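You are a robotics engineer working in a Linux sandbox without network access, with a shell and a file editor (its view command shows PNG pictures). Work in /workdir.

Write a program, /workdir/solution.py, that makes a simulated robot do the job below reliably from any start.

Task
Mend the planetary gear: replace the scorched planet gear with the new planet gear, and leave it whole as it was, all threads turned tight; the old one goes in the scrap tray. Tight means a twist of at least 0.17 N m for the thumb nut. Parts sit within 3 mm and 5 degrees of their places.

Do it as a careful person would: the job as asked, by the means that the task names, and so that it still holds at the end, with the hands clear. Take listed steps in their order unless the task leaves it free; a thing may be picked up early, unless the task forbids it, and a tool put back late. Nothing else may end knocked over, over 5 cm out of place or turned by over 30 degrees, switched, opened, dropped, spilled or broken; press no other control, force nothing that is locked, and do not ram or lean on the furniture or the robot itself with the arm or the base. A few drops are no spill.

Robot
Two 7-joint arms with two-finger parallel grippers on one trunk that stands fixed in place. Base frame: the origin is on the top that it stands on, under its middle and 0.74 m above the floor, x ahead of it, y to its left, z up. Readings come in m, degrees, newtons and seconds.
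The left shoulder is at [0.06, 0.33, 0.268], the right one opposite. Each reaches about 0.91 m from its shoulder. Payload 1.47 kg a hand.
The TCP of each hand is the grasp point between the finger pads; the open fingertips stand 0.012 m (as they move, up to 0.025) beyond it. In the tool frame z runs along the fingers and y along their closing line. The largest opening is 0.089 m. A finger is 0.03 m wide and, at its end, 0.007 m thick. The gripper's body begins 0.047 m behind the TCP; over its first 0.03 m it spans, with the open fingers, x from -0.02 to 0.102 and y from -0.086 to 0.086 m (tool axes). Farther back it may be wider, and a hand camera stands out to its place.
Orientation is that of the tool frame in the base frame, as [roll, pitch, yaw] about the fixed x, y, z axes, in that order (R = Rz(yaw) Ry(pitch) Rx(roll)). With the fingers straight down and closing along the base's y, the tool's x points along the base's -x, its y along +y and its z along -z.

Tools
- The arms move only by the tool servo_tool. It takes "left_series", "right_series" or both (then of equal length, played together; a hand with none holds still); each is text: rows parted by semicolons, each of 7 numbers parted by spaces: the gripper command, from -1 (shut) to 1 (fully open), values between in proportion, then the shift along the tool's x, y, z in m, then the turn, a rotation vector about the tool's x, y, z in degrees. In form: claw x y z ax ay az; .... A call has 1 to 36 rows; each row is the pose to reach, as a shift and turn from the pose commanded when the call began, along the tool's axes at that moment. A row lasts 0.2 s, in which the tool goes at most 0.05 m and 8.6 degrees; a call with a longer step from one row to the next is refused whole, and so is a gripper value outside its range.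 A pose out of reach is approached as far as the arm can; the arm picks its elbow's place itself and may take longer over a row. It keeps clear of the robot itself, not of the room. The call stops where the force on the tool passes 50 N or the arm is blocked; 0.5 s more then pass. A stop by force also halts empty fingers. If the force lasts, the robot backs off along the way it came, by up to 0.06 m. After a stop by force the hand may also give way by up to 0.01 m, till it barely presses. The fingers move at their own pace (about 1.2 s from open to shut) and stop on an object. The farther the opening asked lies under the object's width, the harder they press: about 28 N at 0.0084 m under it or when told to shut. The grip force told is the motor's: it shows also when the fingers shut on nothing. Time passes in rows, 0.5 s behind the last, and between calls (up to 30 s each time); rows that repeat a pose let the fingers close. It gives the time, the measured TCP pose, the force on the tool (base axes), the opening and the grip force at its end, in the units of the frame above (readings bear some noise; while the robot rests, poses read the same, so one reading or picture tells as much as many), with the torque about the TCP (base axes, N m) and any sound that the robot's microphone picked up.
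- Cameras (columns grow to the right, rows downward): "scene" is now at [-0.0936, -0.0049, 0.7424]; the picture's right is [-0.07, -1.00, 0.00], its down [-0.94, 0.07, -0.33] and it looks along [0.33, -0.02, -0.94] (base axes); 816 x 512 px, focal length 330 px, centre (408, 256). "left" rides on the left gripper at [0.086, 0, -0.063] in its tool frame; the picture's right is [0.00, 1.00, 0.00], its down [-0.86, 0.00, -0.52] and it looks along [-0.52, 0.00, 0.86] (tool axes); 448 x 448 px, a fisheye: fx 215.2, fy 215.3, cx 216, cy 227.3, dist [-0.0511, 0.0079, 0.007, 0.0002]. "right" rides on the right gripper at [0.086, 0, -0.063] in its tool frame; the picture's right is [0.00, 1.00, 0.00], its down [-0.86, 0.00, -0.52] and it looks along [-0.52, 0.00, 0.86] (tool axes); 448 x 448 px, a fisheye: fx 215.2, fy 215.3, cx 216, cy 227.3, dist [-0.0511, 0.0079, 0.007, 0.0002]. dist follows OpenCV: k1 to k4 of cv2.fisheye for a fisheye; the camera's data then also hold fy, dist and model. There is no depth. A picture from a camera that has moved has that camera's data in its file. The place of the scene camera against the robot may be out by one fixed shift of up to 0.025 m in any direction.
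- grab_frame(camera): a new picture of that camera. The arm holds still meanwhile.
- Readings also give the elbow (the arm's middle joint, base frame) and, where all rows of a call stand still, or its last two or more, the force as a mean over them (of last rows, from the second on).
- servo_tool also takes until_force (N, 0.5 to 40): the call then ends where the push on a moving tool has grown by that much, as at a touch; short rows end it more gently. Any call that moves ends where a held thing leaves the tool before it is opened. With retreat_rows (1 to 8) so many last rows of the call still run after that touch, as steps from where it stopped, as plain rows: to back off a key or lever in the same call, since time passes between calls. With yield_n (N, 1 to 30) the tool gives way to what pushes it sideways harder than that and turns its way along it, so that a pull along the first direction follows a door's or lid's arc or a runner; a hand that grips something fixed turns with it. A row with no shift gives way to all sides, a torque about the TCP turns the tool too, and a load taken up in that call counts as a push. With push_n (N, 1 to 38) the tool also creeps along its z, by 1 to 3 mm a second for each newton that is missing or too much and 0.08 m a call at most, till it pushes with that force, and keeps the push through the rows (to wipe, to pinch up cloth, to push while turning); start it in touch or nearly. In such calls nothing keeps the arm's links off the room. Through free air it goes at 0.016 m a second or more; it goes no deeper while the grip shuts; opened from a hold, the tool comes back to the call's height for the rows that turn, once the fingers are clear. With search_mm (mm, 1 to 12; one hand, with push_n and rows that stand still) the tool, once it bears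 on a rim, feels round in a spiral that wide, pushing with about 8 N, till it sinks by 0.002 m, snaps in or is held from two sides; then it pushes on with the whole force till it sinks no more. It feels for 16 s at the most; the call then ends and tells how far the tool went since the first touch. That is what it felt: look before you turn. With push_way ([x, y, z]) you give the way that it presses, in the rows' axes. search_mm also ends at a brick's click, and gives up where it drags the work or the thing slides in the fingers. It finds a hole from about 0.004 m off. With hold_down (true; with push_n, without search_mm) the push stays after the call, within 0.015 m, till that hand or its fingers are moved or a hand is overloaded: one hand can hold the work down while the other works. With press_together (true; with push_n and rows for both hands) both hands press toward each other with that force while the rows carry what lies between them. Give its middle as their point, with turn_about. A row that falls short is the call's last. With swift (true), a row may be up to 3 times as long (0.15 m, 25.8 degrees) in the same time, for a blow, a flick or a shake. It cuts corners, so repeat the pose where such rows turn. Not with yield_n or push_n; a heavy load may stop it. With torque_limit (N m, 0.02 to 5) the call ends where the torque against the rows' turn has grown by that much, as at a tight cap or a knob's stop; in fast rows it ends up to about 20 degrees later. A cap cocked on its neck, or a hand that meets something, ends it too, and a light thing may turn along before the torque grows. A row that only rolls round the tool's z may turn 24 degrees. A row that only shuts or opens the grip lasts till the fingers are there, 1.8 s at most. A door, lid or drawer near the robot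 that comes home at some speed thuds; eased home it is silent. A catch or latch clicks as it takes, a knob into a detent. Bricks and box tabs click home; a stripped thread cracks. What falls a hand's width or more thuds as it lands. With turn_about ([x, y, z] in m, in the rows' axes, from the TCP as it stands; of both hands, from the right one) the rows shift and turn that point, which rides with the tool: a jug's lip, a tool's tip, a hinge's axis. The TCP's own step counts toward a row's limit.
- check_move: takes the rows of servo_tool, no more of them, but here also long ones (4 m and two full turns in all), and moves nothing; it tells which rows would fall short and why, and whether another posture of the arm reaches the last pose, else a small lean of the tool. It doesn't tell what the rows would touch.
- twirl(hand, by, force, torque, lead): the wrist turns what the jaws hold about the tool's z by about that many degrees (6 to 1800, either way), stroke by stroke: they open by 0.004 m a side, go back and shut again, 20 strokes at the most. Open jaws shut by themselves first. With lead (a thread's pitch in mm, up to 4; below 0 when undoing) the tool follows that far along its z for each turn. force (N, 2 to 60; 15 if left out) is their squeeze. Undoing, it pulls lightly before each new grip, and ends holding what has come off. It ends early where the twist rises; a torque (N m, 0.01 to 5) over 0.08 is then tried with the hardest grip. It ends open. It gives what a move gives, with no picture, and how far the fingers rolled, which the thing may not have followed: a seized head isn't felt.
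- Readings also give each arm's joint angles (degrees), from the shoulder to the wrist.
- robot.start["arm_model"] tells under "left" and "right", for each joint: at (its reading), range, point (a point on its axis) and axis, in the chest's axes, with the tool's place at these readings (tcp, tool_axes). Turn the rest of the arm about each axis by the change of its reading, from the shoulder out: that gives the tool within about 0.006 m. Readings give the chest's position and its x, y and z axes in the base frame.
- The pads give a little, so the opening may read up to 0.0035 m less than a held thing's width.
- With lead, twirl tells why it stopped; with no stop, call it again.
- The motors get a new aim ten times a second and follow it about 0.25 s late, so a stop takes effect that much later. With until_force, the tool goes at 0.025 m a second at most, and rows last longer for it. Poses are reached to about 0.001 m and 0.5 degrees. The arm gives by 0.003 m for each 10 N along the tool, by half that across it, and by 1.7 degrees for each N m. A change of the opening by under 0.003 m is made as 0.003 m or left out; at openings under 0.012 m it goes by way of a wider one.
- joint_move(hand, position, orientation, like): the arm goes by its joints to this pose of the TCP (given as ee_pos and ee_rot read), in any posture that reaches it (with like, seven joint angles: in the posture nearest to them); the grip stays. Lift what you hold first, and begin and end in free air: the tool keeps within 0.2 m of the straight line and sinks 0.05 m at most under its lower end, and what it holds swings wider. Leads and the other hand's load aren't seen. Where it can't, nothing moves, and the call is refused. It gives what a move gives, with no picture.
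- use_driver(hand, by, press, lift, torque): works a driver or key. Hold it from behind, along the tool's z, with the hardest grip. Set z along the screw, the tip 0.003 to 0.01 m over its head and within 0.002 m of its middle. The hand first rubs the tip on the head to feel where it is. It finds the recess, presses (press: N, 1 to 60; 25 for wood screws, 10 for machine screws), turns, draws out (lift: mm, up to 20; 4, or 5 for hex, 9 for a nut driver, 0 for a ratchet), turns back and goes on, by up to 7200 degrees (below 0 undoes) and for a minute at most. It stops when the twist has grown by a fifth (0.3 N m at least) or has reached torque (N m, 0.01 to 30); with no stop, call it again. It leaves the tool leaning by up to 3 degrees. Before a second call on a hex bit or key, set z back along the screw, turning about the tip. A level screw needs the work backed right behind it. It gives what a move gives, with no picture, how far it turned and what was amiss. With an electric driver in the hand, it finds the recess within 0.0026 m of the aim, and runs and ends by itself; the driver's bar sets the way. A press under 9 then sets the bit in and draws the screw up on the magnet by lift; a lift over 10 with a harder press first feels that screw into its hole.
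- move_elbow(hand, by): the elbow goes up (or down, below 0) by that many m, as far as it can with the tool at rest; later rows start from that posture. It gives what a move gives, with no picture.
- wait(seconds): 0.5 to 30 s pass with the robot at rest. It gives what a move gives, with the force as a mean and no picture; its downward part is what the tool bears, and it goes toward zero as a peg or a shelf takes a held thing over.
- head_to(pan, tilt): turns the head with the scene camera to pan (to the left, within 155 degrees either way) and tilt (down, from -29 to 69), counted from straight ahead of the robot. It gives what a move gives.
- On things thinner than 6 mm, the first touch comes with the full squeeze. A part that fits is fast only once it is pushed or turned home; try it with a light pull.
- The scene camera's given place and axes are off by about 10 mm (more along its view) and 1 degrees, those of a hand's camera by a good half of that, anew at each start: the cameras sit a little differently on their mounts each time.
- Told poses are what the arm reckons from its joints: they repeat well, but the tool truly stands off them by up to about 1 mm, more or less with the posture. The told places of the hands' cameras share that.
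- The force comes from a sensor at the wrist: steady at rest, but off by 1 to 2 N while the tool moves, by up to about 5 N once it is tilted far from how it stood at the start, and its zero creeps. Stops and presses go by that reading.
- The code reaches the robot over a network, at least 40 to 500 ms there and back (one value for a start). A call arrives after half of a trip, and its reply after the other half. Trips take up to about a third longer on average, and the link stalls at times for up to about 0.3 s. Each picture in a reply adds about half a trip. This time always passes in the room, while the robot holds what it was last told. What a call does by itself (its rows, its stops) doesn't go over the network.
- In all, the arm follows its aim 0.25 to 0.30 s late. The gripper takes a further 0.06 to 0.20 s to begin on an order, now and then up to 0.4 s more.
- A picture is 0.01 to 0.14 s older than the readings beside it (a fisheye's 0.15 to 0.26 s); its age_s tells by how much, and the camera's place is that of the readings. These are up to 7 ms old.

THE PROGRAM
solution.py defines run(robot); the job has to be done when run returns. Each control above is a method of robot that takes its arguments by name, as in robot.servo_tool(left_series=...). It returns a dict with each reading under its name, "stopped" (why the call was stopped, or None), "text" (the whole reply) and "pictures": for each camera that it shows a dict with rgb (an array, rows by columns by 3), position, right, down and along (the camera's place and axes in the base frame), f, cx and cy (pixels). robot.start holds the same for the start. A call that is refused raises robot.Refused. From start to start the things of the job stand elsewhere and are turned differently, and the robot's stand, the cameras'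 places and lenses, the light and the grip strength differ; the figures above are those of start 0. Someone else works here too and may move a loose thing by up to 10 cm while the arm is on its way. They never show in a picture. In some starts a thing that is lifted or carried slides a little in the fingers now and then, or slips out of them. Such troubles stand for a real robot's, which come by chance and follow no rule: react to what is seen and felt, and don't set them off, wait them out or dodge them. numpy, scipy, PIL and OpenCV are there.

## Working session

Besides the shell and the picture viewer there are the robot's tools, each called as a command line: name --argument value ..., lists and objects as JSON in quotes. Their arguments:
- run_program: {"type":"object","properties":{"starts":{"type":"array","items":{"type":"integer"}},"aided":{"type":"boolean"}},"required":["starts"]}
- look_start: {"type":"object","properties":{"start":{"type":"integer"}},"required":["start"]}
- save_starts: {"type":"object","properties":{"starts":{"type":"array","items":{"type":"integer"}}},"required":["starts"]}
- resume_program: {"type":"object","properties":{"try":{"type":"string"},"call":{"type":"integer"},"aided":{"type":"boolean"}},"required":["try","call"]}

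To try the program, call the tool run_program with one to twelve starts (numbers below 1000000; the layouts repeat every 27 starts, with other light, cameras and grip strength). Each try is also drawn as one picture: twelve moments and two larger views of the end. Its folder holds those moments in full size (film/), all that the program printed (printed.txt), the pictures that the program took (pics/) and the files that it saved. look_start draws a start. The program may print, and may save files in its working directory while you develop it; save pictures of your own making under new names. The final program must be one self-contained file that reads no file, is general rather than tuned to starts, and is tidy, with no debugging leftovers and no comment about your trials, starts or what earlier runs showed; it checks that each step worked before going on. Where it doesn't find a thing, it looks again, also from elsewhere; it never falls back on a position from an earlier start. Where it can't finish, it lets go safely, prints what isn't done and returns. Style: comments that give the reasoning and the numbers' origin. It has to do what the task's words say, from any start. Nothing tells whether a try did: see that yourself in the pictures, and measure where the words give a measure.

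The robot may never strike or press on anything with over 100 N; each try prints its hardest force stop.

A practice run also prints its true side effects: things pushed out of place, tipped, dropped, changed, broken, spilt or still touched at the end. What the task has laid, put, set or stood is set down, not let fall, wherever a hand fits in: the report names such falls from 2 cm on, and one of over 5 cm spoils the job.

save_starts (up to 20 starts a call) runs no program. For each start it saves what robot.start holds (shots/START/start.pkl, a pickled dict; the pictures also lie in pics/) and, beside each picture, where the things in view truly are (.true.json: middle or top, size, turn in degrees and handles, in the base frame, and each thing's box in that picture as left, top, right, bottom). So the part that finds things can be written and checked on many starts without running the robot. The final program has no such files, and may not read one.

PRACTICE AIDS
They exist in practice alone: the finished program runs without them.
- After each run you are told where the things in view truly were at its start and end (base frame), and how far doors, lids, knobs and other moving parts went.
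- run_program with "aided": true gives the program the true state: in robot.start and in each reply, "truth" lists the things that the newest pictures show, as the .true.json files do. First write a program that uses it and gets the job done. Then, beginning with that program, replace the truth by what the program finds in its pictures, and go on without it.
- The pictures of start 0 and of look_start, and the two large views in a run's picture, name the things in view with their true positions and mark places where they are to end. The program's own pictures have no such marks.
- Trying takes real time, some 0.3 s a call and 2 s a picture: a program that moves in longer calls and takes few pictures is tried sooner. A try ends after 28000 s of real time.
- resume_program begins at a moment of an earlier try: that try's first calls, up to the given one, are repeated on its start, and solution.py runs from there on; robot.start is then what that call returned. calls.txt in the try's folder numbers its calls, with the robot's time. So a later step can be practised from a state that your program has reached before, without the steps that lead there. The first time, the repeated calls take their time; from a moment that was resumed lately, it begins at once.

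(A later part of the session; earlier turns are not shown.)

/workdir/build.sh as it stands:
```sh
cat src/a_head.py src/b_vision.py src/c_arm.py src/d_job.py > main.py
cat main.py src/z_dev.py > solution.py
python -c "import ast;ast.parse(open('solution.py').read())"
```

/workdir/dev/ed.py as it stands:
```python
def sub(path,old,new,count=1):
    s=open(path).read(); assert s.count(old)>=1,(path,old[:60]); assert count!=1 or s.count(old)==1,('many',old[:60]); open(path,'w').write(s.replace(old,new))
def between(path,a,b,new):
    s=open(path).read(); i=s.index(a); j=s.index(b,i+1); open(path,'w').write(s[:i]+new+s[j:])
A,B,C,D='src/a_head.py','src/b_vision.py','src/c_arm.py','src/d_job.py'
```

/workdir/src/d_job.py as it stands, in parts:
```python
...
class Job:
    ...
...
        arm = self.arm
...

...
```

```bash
        for nut, stud in zip(self.nuts, find_studs(views, self.arm.centre)):
            nut.stud = stud
        self.old.stud = self.new.stud = self.carrier.turn = self.nuts[0].stud
        # What the scene camera has missed is searched for later, beginning over the gear.
        self.tray = tray[0] - shift if tray else self.arm.centre
        self.new.place = spares[0] - shift if spares else self.arm.centre

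    def bring_in(self, arm, centre):
        """Put an arm to work over the gear."""
        if self.arm not in (None, arm):
            self.arm.stand_by()
        self.arm = arm
        arm.lift_clear()
        arm.swing(pose(centre + [0.05, 0], 0.36, 0))
        arm.go(pose(centre, 0.22, 0), opening=WIDE)

    def calibrate(self, centre):
        """Calibrate the hand camera on the ring gear; returns the views taken."""
        arm = self.arm
        views = [arm.look()]
        ring = find_ring(views[0], centre, 0.09)
        if ring is None:
            raise Trouble('the hand camera does not see the ring gear')
        # Rolls show where the tool's axis lies, shifts give the scale and the camera's own roll.
        for shift, z, yaw in (((0, 0), 0.135, 0), ((0, -0.04), 0.135, -65), ((0.04, 0), 0.135, -65),
                              ((0, 0.04), 0.135, -65), ((0, 0.04), 0.135, 0), ((0, 0.04), 0.135, 65),
                              ((0.04, 0), 0.135, 65), ((0, -0.04), 0.135, 65), ((0, -0.04), 0.135, 0),
                              ((0, 0), 0.112, 0)):
            path = line(arm.aim, pose(ring[0] + shift, z, yaw))
            if arm.can(path):
                arm.follow(path)
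                views.append(arm.look())
        arm.rise(TRAVEL)
        arm.mount, arm.centre = fit_mount([view.picture for view in views], ring[0])
        for view in views:
            view.place, view.axes = view.mounted(arm.mount)
        views[0].learn_mat(arm.centre)
        arm.mat = views[0].mat
        for view in views:
            view.mat = arm.mat
        return views

    def seat(self, part):
        return self.arm.centre + (0 if part.stud is None else STUD_RADIUS * unit(part.stud))

    def heights(self):
        """The bench's heights, with what stands on the shaft and the studs at present."""
        centre = self.arm.centre
        posts = [(centre, 0.008, SHAFT_TOP)] + [(self.seat(nut), 0.012, STUD_TOP) for nut in self.nuts]
        for part in self.parts:
            kind = part.kind
            if part.place is None and kind in (WHEEL, NUT, CARRIER):
                posts.append((self.seat(part), max(kind.width / 2, 0.012), kind.seat + kind.height))
        return self.bench.heights(posts)

    # ------------------------------------------------------------ getting about

    def floor(self, poses):
        """The TCP's least heights on its way. A load goes as low as it safely can, 6 mm over the
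        ring and all that is higher, so that it has not far to fall if it slips."""
        if self.hold is None:
            return np.full(len(poses), TRAVEL)
        points = np.r_[hand_points(self.hold.part.kind.width), self.hold.points()]
        heights = ndimage.maximum_filter(self.heights().clip(RING_TOP), 5)
        return np.minimum(poses[:, 2] + self.bench.clashes(poses, points, heights).max(1) + 0.006, TRAVEL)

    def approach(self, poses, opening=None):
        """Go over the first of these poses that is in reach, and return that pose."""
        for at in poses:
            path = self.arm.route(at, self.floor, 0.04 if self.hold is None else 0.015)
            if path is not None:
                self.arm.follow(path, opening)
                return at
        raise OutOfReach('the arm does not get there')

    def crowding(self, poses, kind):
        """For each pose, how far the open hand may reach into things round the part, with 0.01 m to spare."""
        points = hand_points(kind.opening)
        points = points[length(points[:, :2]) > kind.radius + 0.012]
        return (self.bench.clashes(poses, points, self.heights()).max(1) + 0.01).clip(0)

    def ranked(self, poses, kind):
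        """The roomiest poses first, and among equals those with the least yaw."""
        cost = self.crowding(poses, kind) + [abs(at[3]) * 2e-5 for at in poses]
        return [poses[k] for k in np.argsort(cost, kind='stable')]

    @staticmethod
    def like_yaws(turn, period):
        """The yaws within 120 degrees that differ from turn by whole periods, the least first."""
        return sorted((yaw for yaw in wrap(turn + np.arange(0, 360, period)) if abs(yaw) < 121), key=abs)

    # ------------------------------------------------------------ finding and taking

    def sight(self, view, part, within):
        """The part's middle and turn in this view; nuts known to be others are passed over."""
        others = [p.place for p in self.parts if p is not part and p.kind is part.kind and p.place is not None]
        found = [(centre, turn) for centre, turn in find_loose(view, part.kind, part.place, within)
                 if all(length(centre - other) > 0.01 for other in others)]
        return found[0] if found else None

    def search(self, find):
        """Look all round from above until find(view) gives something."""
        for z, shift in ((0.2, 0.05), (0.16, 0.11), (0.3, 0.05)):
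            for yaw in (0, 45, 85, -45, -85):
                try:
                    self.approach([pose(self.arm.centre + shift * unit(yaw), z, yaw)], WIDE)
                except OutOfReach:
                    continue
                if found := find(self.arm.look()):
                    return found
        return None

    def stand_over(self, part):
        """Bring the open hand 0.04 m over a loose part and measure it there; returns the grip pose."""
        arm, kind, over = self.arm, part.kind, None
        for _ in range(8):
            if over is None:
                poses = [pose(part.place, kind.hang, yaw) for yaw in arm.yaws(part.place)]
                over = self.approach(self.ranked(poses, kind), WIDE)
            view = arm.look()
            self.bench.renew(view, arm.aim[:2])
            found = self.sight(view, part, 0.13)
            if found is None:
                found, over = self.search(lambda view: self.sight(view, part, 0.35)), None
                if found is None:
                    raise Astray(f'the {kind.name} is not to be seen')
            if length(found[0] - part.place) > 0.012:
                note('moved', kind.name, part.place, found[0])
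                self.bench.mark(part.place, kind.radius, True)
                over = None
            part.place, part.astray = found[0], False
            if kind is not WHEEL:
                part.turn = found[1]
            if over is not None:
                over = pose(part.place, kind.hang, over[3])
                if arm.aim[2] < over[2] + 0.045:
                    return over
                arm.go(pose(over, arm.aim[2], over[3]), opening=kind.opening + 0.02)
                arm.lower(over[2] + 0.04)
        raise Trouble(f'the {kind.name} does not stay in its place')

    def close_on(self, kind):
        """Shut the fingers; returns the tool's pose."""
        at = self.arm.pose()
        if abs(self.arm.fingers(SHUT) - kind.width) > 0.003:
            raise Trouble(f'the fingers did not close on the {kind.name}')
        return at

    def inspect(self, part, hang):
        """A view, and in it the middle of the part in the hand, from the TCP; None if its top is elsewhere."""
        view, at = self.arm.look(), self.arm.pose()
        top = find_top(view, part.kind, at[:2], at[2] - hang)
        return view, None if top is None else turned(top - at[:2], -at[3])

    def pick_up(self, part):
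        """Take a part that stands on the mat."""
        arm, kind = self.arm, part.kind
        over = self.stand_over(part)
        arm.go(pose(over, arm.aim[2], over[3]), opening=kind.opening)
        arm.lower(over[2])
        at = self.close_on(kind)
        # The fingers centre the part along their closing line.
        expected = turned(part.place - at[:2], -at[3]) * [1, 0]
        seen = self.inspect(part, at[2])[1]
        note('picked', kind.name, 'expected', expected, 'seen', seen)
        self.hold = Hold(part, at[2], expected if seen is None else seen, part.turn - at[3])
        self.bench.mark(part.place, kind.radius + 0.006, True)
        arm.rise(at[2] + 0.01, 0.005)

    def take_off(self, part):
        """Lift a part off its stud or shaft; after a slip it may be perched higher than its seat."""
        arm, kind, seat = self.arm, part.kind, self.seat(part)
        z = kind.seat + kind.hang
        if kind is NUT:
            yaws = [-STROKE / 2]
        elif kind in (OLD, NEW):
            # The fingers close along the ring, where there is room for them.
            yaws = self.like_yaws(part.stud, 180)
        else:
            yaws = self.like_yaws(part.turn, 120) if kind is CARRIER else [0]
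        at = self.approach([pose(seat, z, yaw) for yaw in yaws], kind.opening)
        if kind is NUT and not arm.can([at, *roll(at, STROKE)]):
            raise OutOfReach('the wrist has no room to turn the nut')
        arm.settle(at + UP * 0.04 if part.astray else at + UP * 0.02)
        if (landed := arm.touch(z, 4, 0.005)) > z + 0.002:
            arm.rise(landed + 0.003)
        at = self.close_on(kind)
        hang = min(at[2] - kind.seat, kind.hang + 0.001)
        seen = self.inspect(part, hang)[1]
        note('gripped', kind.name, 'expected', turned(seat - at[:2], -at[3]), 'seen', seen, 'above', at[2] - z)
        if kind is NUT:
            self.unscrew()
        part.place, part.astray = seat, False
        self.hold = Hold(part, hang, np.zeros(2) if seen is None else seen, part.turn - at[3])
        arm.rise(hang + 0.006 + (SHAFT_TOP if part.stud is None else STUD_TOP), 0.004)

    def unscrew(self):
        """Turn the nut off stroke by stroke. After each, a pull of 3 mm (9 N) tells if it is free."""
        arm = self.arm
        start, rows = arm.aim.copy(), []
        for stroke in range(24):
            begin = start + UP * LEAD * stroke * STROKE / 360
            end = begin + TURN * STROKE
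            rows += [(SHUT, at) for at in [begin, *roll(begin, STROKE), end + UP * 0.003, end + UP * 0.003]]
            if stopped := arm.play(rows):
                raise Trouble(stopped)
            if arm.read('ft_force')[2] > -2.5:
                note('unscrewed', stroke)
                return
            end = end + UP * LEAD * STROKE / 360
            rows = [(SHUT, end)] + [(NUT.opening, at) for at in [end, *roll(end, -STROKE)]]
        raise Trouble('a thumb nut does not come off')

    def retrieve(self, part):
        """Get hold of a part that went astray, or find that it stands on the mat."""
        if length(part.place - self.seat(part)) < 0.02:
            try:
                return self.take_off(part)
            except Astray:
                self.hold, part.astray = None, True
                self.draw_back(part)
        self.stand_over(part)

    def stand_on_mat(self, part):
        """See that a part stands upright on the mat, wherever it is now."""
        if part.astray:
            self.retrieve(part)
        elif part.place is None:
            self.take_off(part)
        if self.hold is not None:
            self.park()

    # ------------------------------------------------------------ putting down

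    def free_spots(self, part):
        """Spots on the mat with room for the part and the fingers, the handiest first."""
        bench, xy, kind = self.bench, self.bench.xy, part.kind
        spare = bench.room() - max(kind.radius, kind.opening / 2 + 0.014)
        # An upright hand needs 0.2 m from the arms' bases and 0.12 m from the mast;
        # with 0.09 m more, the part is still in reach after someone has moved it.
        leeway = np.min([length(xy) - 0.12] + [length(xy - arm.base) - 0.2 for arm in self.arms], 0)
        cost = length(xy - self.seat(part)) - 3 * np.minimum(spare, 0.022) - np.minimum(leeway, 0.09)
        cost[(spare < 0.006) | (leeway < 0) | (xy[..., 0] < 0.05)] = np.inf
        while np.isfinite(cost.min()):
            spot = xy.reshape(-1, 2)[cost.argmin()]
            cost[length(xy - spot) < 0.025] = np.inf
            yield spot

    def set_down(self, at):
        """Lower the part until it is borne, let go and draw back; returns the pose at which it was let go."""
        arm, kind = self.arm, self.hold.part.kind
        # A part may have slid by 4 mm in the fingers, and a perched one sits up to 6 mm high in them.
        arm.lower(at[2] + 0.008)
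        arm.touch(at[2] - 0.012, 2, 0.002)
        end = arm.pose()
        note('set down', kind.name, end[2] - at[2], bool(arm.reply['stopped']))
        arm.fingers(kind.opening + 0.006)
        self.hold = None
        arm.rise(end[2] + 0.04, 0.02)
        return end

    def park(self):
        """Stand the part in the hand on a free spot of the mat."""
        hold, arm = self.hold, self.arm
        part, kind = hold.part, hold.part.kind
        for spot, _ in zip(self.free_spots(part), range(25)):
            poses = self.ranked([hold.tool_pose(spot, 0, yaw) for yaw in arm.yaws(spot)], kind)[:6]
            try:
                at = self.approach([at for at, depth in zip(poses, self.crowding(poses, kind)) if depth < 0.008])
            except OutOfReach:
                continue
            view, now = arm.look(), arm.pose()
            view.hide(now[:3] + hold.points() * [1.3, 1.3, 1] @ tool_axes(now).T)
            self.bench.renew(view, spot)
            if self.bench.lookup(self.bench.room(), spot) > kind.radius + 0.004:
                break
        else:
            raise Trouble(f'there is no room to put the {kind.name} down')
        note('over spot', kind.name, spot, at[3], now[2] - at[2])
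        end = self.set_down(at)
        part.place, part.turn = end[:2] + turned(hold.offset, end[3]), end[3] + hold.turn
        self.bench.mark(part.place, kind.radius, False)
        found = self.sight(arm.look(), part, 0.03)
        note('parked', found, part.place, part.turn)
        if found is None:
            raise Astray(f'the {kind.name} does not stand where it was put')
        part.place = found[0]

    def tray_poses(self, centre, turn):
        """Ways to hold the old planet on the tray's floor, upright if that can be reached.

        Close to an arm's base the hand must lean away from it; the planet then stands on its rim.
        """
        hold, poses, costs = self.hold, [], []
        base = min((arm.base for arm in self.arms), key=lambda base: length(centre - base))
        play = TRAY_HALF - 0.003 - 0.025 - 0.008  # less the wall, the planet and a margin
        away = turned(centre - base, -turn)
        for share in (0, 1):
            spot = centre + turned(share * play * np.clip(2 * away / length(away), -1, 1), turn)
            for tilt in (0, 12, 24, 34):
                for yaw in np.arange(-88, 89, 22):
                    at = pose(spot, 0, yaw, *(tilt * unit(azimuth(base - centre) - yaw)))
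                    at[:3] -= tool_axes(at) @ [hold.offset[0], -hold.offset[1], hold.hang]
                    at[2] += TRAY_FLOOR + 0.025 * math.sin(math.radians(tilt))
                    poses.append(at)
                    costs.append(tilt * 3e-4 + share * 2e-3 + abs(yaw) * 2e-5)
        costs = costs + np.maximum(self.crowding(poses, OLD) - 0.012, 0)
        return [poses[k] for k in np.argsort(costs)]

    def in_tray(self):
        """Whether the old planet lies in the tray, seen from where the hand is."""
        view = self.arm.look()
        tray = find_tray(view, self.tray, 0.13)
        if tray is None:
            return False
        inside = grid((0, 0), TRAY_HALF[0], 0.002)
        brown = view.masks(tray[0] + turned(inside, tray[1]), TRAY_FLOOR + OLD.waist)['brown']
        area = (brown & (abs(inside) < TRAY_HALF - 0.003).all(-1)).sum() * 0.002 ** 2
        note('in tray', area / (math.pi * OLD.radius ** 2))
        return area > 0.7 * math.pi * OLD.radius ** 2

    def scrap(self, part):
        """Lay the old planet in the tray."""
        arm = self.arm
        if part.astray and self.in_tray():
            return
        if part.place is None:
            self.take_off(part)
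        else:
            self.stand_on_mat(part)
            self.pick_up(part)
        tray, at = (self.tray, 0), None
        for _ in range(6):
            if at is None:
                at = self.approach(self.tray_poses(*tray))
            view, now = arm.look(), arm.pose()
            view.hide(now[:3] + self.hold.points() * [1.3, 1.3, 1] @ tool_axes(now).T)
            found = find_tray(view, self.tray, 0.13)
            note('tray', tray, found, at, now[2] - at[2])
            if found is None:
                # The search goes high, so the planet waits on the mat meanwhile.
                self.park()
                found = self.search(lambda view: find_tray(view, self.tray, 0.4))
                if found is None:
                    raise Trouble('the scrap tray is not to be seen')
                self.pick_up(part)
            elif length(found[0] - tray[0]) < 0.005 and abs(wrap(found[1] - tray[1], 180)) < 9:
                break
            tray, self.tray, at = found, found[0], None
        else:
            raise Trouble('the scrap tray does not stay in its place')
        part.place = self.set_down(at)[:2]
        arm.rise(TRAVEL)
        if not self.in_tray():
            raise Astray('the scorched planet is not in the tray')

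    # ------------------------------------------------------------ putting together

    def hover(self, yaws):
        """Hold the part over its seat and see that it has not slid; returns the yaw and the view."""
        hold, kind = self.hold, self.hold.part.kind
        at = self.approach([hold.tool_pose(self.seat(hold.part), kind.seat, yaw) for yaw in yaws])
        view, seen = self.inspect(hold.part, hold.hang)
        note('hover', kind.name, hold.offset, seen, self.arm.pose()[2] - hold.hang)
        # From one camera a slide along the fingers looks like one across them, so the grip is made anew.
        if seen is None or length(seen - hold.offset) > 0.0009:
            raise Trouble(f'the {kind.name} has slid in the fingers')
        hold.offset = seen
        return at[3], view

    def probe(self, yaw, rim, inside, force):
        """Find the hole: set the part down, a little aside each time, until its foot passes below
        `inside`. It is lifted off the rim between tries, as dragging would tilt it in the fingers."""
        arm, hold = self.arm, self.hold
        for aside in PROBES:
            arm.settle(hold.tool_pose(self.seat(hold.part) + aside, rim + 0.003, yaw))
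            foot = arm.touch(hold.hang + inside - 0.004, force, 0.002) - hold.hang
            note('probe', hold.part.kind.name, aside, 'foot', foot, 'F', arm.read('ft_force'))
            if foot < inside:
                return
            arm.rise(hold.hang + rim + 0.004, 0.01)
        raise Trouble(f'the {hold.part.kind.name} does not find its place')

    def wiggle_home(self, swings):
        """Lower the part on its pin. Where teeth or studs bear it, rock it until it drops in."""
        arm, hold = self.arm, self.hold
        seat = hold.part.kind.seat
        for swing in (0, *swings):
            if swing:
                turns = swing * np.array([1, 2, 3, 2, 1, 0, -1, -2, -3, -2, -1, 0]) / 3
                arm.play([(SHUT, arm.aim + TURN * by) for by in turns], push_n=3)
            foot = arm.touch(hold.hang + seat - 0.003, 4) - hold.hang
            note('home', hold.part.kind.name, swing, foot - seat, 'F', arm.read('ft_force'))
            if foot < seat + 0.0015:
                return
        raise Trouble(f'the {hold.part.kind.name} does not go home')

    def hand_over(self):
        """From here on the gear holds the part: after a mishap it must be taken off like any other."""
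        self.hold.part.place, self.hold = None, None

    def let_go(self, kind):
        self.arm.fingers(kind.opening)
        self.arm.rise(TRAVEL, 0.02)

    def check_top(self, part, within):
        """Seen aslant, a part that sits too high seems shifted by over half as much."""
        top = find_top(self.arm.look(), part.kind, self.seat(part), part.kind.seat)
        note('fitted', part.kind.name, None if top is None else top - self.seat(part))
        if top is None or length(top - self.seat(part)) > within:
            raise Trouble(f'the {part.kind.name} does not sit in its place')

    def fit_planet(self, part):
        yaw, view = self.hover(self.like_yaws(part.stud, 180))
        yaw += wrap(meshing_turn(view, self.arm.centre, part.stud) - self.hold.turn - yaw, 360 / TEETH)
        # The bronze bush, 0.038 high, is the tight place; the other gears' teeth come 8 mm lower.
        self.probe(yaw, 0.038, 0.033, 3)
        self.wiggle_home((5, 10, 10))
        self.hand_over()
        self.let_go(NEW)

    def fit_carrier(self, part):
        arm, hold, stud = self.arm, self.hold, self.nuts[0].stud
        yaw, view = self.hover(self.like_yaws(stud - hold.turn, 120))
        turn = find_turn(view, CARRIER, arm.pose()[:2] + turned(hold.offset, yaw), arm.pose()[2] - hold.hang)
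        note('carrier turn', None if turn is None else wrap(stud - turn, 120))
        if turn is not None:
            yaw += wrap(stud - turn, 120)
        self.probe(yaw, SHAFT_TOP, SHAFT_TOP - 0.006, 3)
        arm.lower(hold.hang + STUD_TOP + 0.003)
        self.wiggle_home((2, 4, 7))
        self.hand_over()
        self.let_go(CARRIER)
        # Turned far enough, it would have come down just as deep beside the studs.
        turn = find_turn(arm.look(), CARRIER, arm.centre, CARRIER.seat)
        note('fitted carrier', None if turn is None else wrap(stud - turn, 120))
        part.turn = stud if turn is None else turn
        if abs(wrap(part.turn - stud, 120)) > 4:
            raise Trouble('the carrier has missed the studs')

    def fit_wheel(self, part):
        """The wheel snaps onto the shaft at about 18 N."""
        arm, hang = self.arm, self.hold.hang
        yaw = self.hover([float(np.clip(wrap(-self.hold.turn), -limit, limit)) for limit in (120, 86, 0)])[0]
        self.probe(yaw, SHAFT_TOP, SHAFT_TOP - 0.003, 4)
        arm.touch(hang + WHEEL.seat - 0.003, 4)
        self.hand_over()
        part.turn = 0
        for force in (25, 34):
            arm.play([(SHUT, arm.aim)] * 12, push_n=force)
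            note('wheel', 'snap' in arm.reply['text'], arm.pose()[2] - hang - WHEEL.seat, arm.read('ft_force'))
            arm.play([(SHUT, arm.aim + UP * GIVE * arm.read('ft_force')[2])] * 2)
            if arm.holds_fast():
                break
        else:
            raise Trouble('the hand wheel does not snap on')
        self.let_go(WHEEL)
        self.check_top(part, 0.003)

    def fit_nut(self, part):
        arm, lowest = self.arm, NUT.seat + self.hold.hang
        self.hover([STROKE / 2])
        self.probe(STROKE / 2, STUD_TOP, STUD_TOP - 0.0017, 3)
        if not arm.can(roll(arm.aim, -STROKE)):
            raise OutOfReach('the wrist has no room to turn the nut')
        self.hand_over()
        # 1 mm too deep is a push of 3 N, which makes the thread catch.
        begin = arm.aim - UP * 0.001
        # The 5.7 mm of thread take 15 strokes; the last ones go slowly, to stop soon at the seat.
        for stroke in range(24):
            path = line(begin, begin - TURN * STROKE, turn=23.9 if stroke < 11 else 10)
            stopped = arm.play([(SHUT, at) for at in [begin, *path]], **({} if stroke < 11 else {'torque_limit': 0.16}))
            if stopped:
                note('screw', stroke, 'T', float(arm.read('torque')[2]), arm.aim[3])
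            if stroke == 3 and not arm.holds_fast():
                raise Trouble('the thread of a thumb nut does not catch')
            begin = pose(self.seat(part), max(begin[2] - LEAD * STROKE / 360, lowest), STROKE / 2)
            back = [arm.aim, *roll(arm.aim, begin[3] - arm.aim[3]), begin]
            arm.play([(NUT.opening, at) for at in back] + [(SHUT, begin)])
            if stopped and self.tighten():
                break
        else:
            raise Trouble('a thumb nut does not come tight')
        self.let_go(NUT)
        self.check_top(part, 0.0015)

    def tighten(self):
        """Turn on in steps of 4 degrees (0.04 N m each) until the twist is safely over 0.17 N m.

        One reading scatters by 0.04 N m. Under a weak grip the pads slip early, and many readings are needed.
        """
        arm, twists = self.arm, []
        for _ in range(30):
            arm.play([(SHUT, arm.aim - TURN * 4)])
            twists.append(float(arm.read('torque')[2]))
            if len(twists) >= 3 and np.mean(twists[-3:]) > 0.27:
                note('tighten', ' '.join('%.2f' % t for t in twists))
                return True
        note('tighten', ' '.join('%.2f' % t for t in twists))
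        return np.mean(twists[-15:]) > 0.19

    def fit(self, part):
        """Put a part into the gear. It is always taken from the mat, where the grip can be measured."""
        self.stand_on_mat(part)
        self.pick_up(part)
        {NEW: self.fit_planet, CARRIER: self.fit_carrier, NUT: self.fit_nut, WHEEL: self.fit_wheel}[part.kind](part)

    # ------------------------------------------------------------ the whole

    def draw_back(self, part):
        """Open the fingers just enough to be free of the part, and go straight up."""
        arm = self.arm
        arm.fingers(min(max(part.kind.opening, arm.read('finger_gap') + 0.008), WIDE))
        arm.rise(max(arm.aim[2], TRAVEL), 0.02)

    def persist(self, step, part):
        """Do a step. After a mishap get clear, and go at it again from wherever the part is by then."""
        mishap, change_arms = None, False
        for _ in range(ATTEMPTS):
            try:
                if mishap and self.hold is None:
                    self.draw_back(part)
                elif mishap:
                    self.park()
                if change_arms:
                    self.bring_in(self.arms[self.arm is self.arms[0]], self.bench.centre)
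                    change_arms = False
                if self.arm.centre is None:
                    self.calibrate(self.bench.centre)
                return step(part)
            except (Trouble, self.robot.Refused) as trouble:
                note('MISHAP', part.kind.name, repr(trouble))
                mishap, change_arms = trouble, change_arms or isinstance(trouble, OutOfReach)
                if isinstance(trouble, Astray):
                    if self.hold is not None or part.place is None:
                        part.place = self.arm.pose()[:2]
                    self.hold, part.astray = None, True
        raise mishap

    def work(self):
        """Returns what is left undone."""
        steps = [(f'take off the {part.kind.name}', self.stand_on_mat, part)
                 for part in (self.wheel, *self.nuts, self.carrier)]
        steps += [('scrap the scorched planet', self.scrap, self.old)]
        steps += [(f'fit the {part.kind.name}', self.fit, part)
                  for part in (self.new, self.carrier, *self.nuts, self.wheel)]
        try:
            self.survey()
            while steps:
                self.persist(*steps[0][1:])
                steps.pop(0)
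        except (Trouble, self.robot.Refused) as trouble:
            print('Giving up:', trouble)
        return [text for text, _, _ in steps]

    def leave(self):
        """Put down what may still be in the hand, and take the arm away."""
        arm = self.arm
        with contextlib.suppress(Trouble, self.robot.Refused):
            if self.hold is not None:
                for _ in range(4):
                    arm.touch(arm.aim[2] - 0.04, 3)
                    if arm.reply['stopped']:
                        break
        with contextlib.suppress(Trouble, self.robot.Refused):
            arm.fingers(min(arm.read('finger_gap') + 0.012, WIDE))
            arm.rise(max(arm.aim[2], TRAVEL), 0.02)
            arm.stand_by()


def run(robot):
    job = Job(robot)
    undone = job.work()
    if job.arm is not None:
        job.leave()
    print('Not done: ' + ', '.join(undone) if undone else 'The planetary gear is mended.')
E
python - <<'E'
import sys; sys.path.insert(0,'dev')
from ed import *
sub(B,'def calibrate(pictures, near):','def fit_mount(pictures, near):')
sub(A,'import math\n','import contextlib\nimport math\n')
sub('dev/views.py','calibrate(','fit_mount(')
E
sh build.sh; python -m pyflakes solution.py 2>/dev/null | head
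```

```text
(no output)
```

```bash
cd /workdir && python - <<'E'
import sys; sys.path.insert(0,'dev')
from ed import *
sub(D,'''            except Astray:
                self.hold, part.astray = None, True
                self.draw_back(part)''','''            except Trouble as trouble:
                if self.hold is not None or isinstance(trouble, OutOfReach):
                    raise
                self.draw_back(part)''')
E
sh build.sh; cat > dev/sum.sh <<'E'
#!/bin/sh
# summary of the logs of a run number
for d in runs/$1_*; do echo "== $d: $(tail -1 $d/log.txt | cut -c1-100) | $(grep -E 'mended|Not done|Giving' $d/printed.txt | cut -c1-150| tr '\n' ' ')"; grep -E "MISHAP|CRASH|REFUSED|STOPPED|moved|FALLEN|thud" $d/log.txt | grep -v "torque against" | cut -c1-170 | head -${2:-6}; done
E
chmod +x dev/sum.sh
```

```text
(no output)
```

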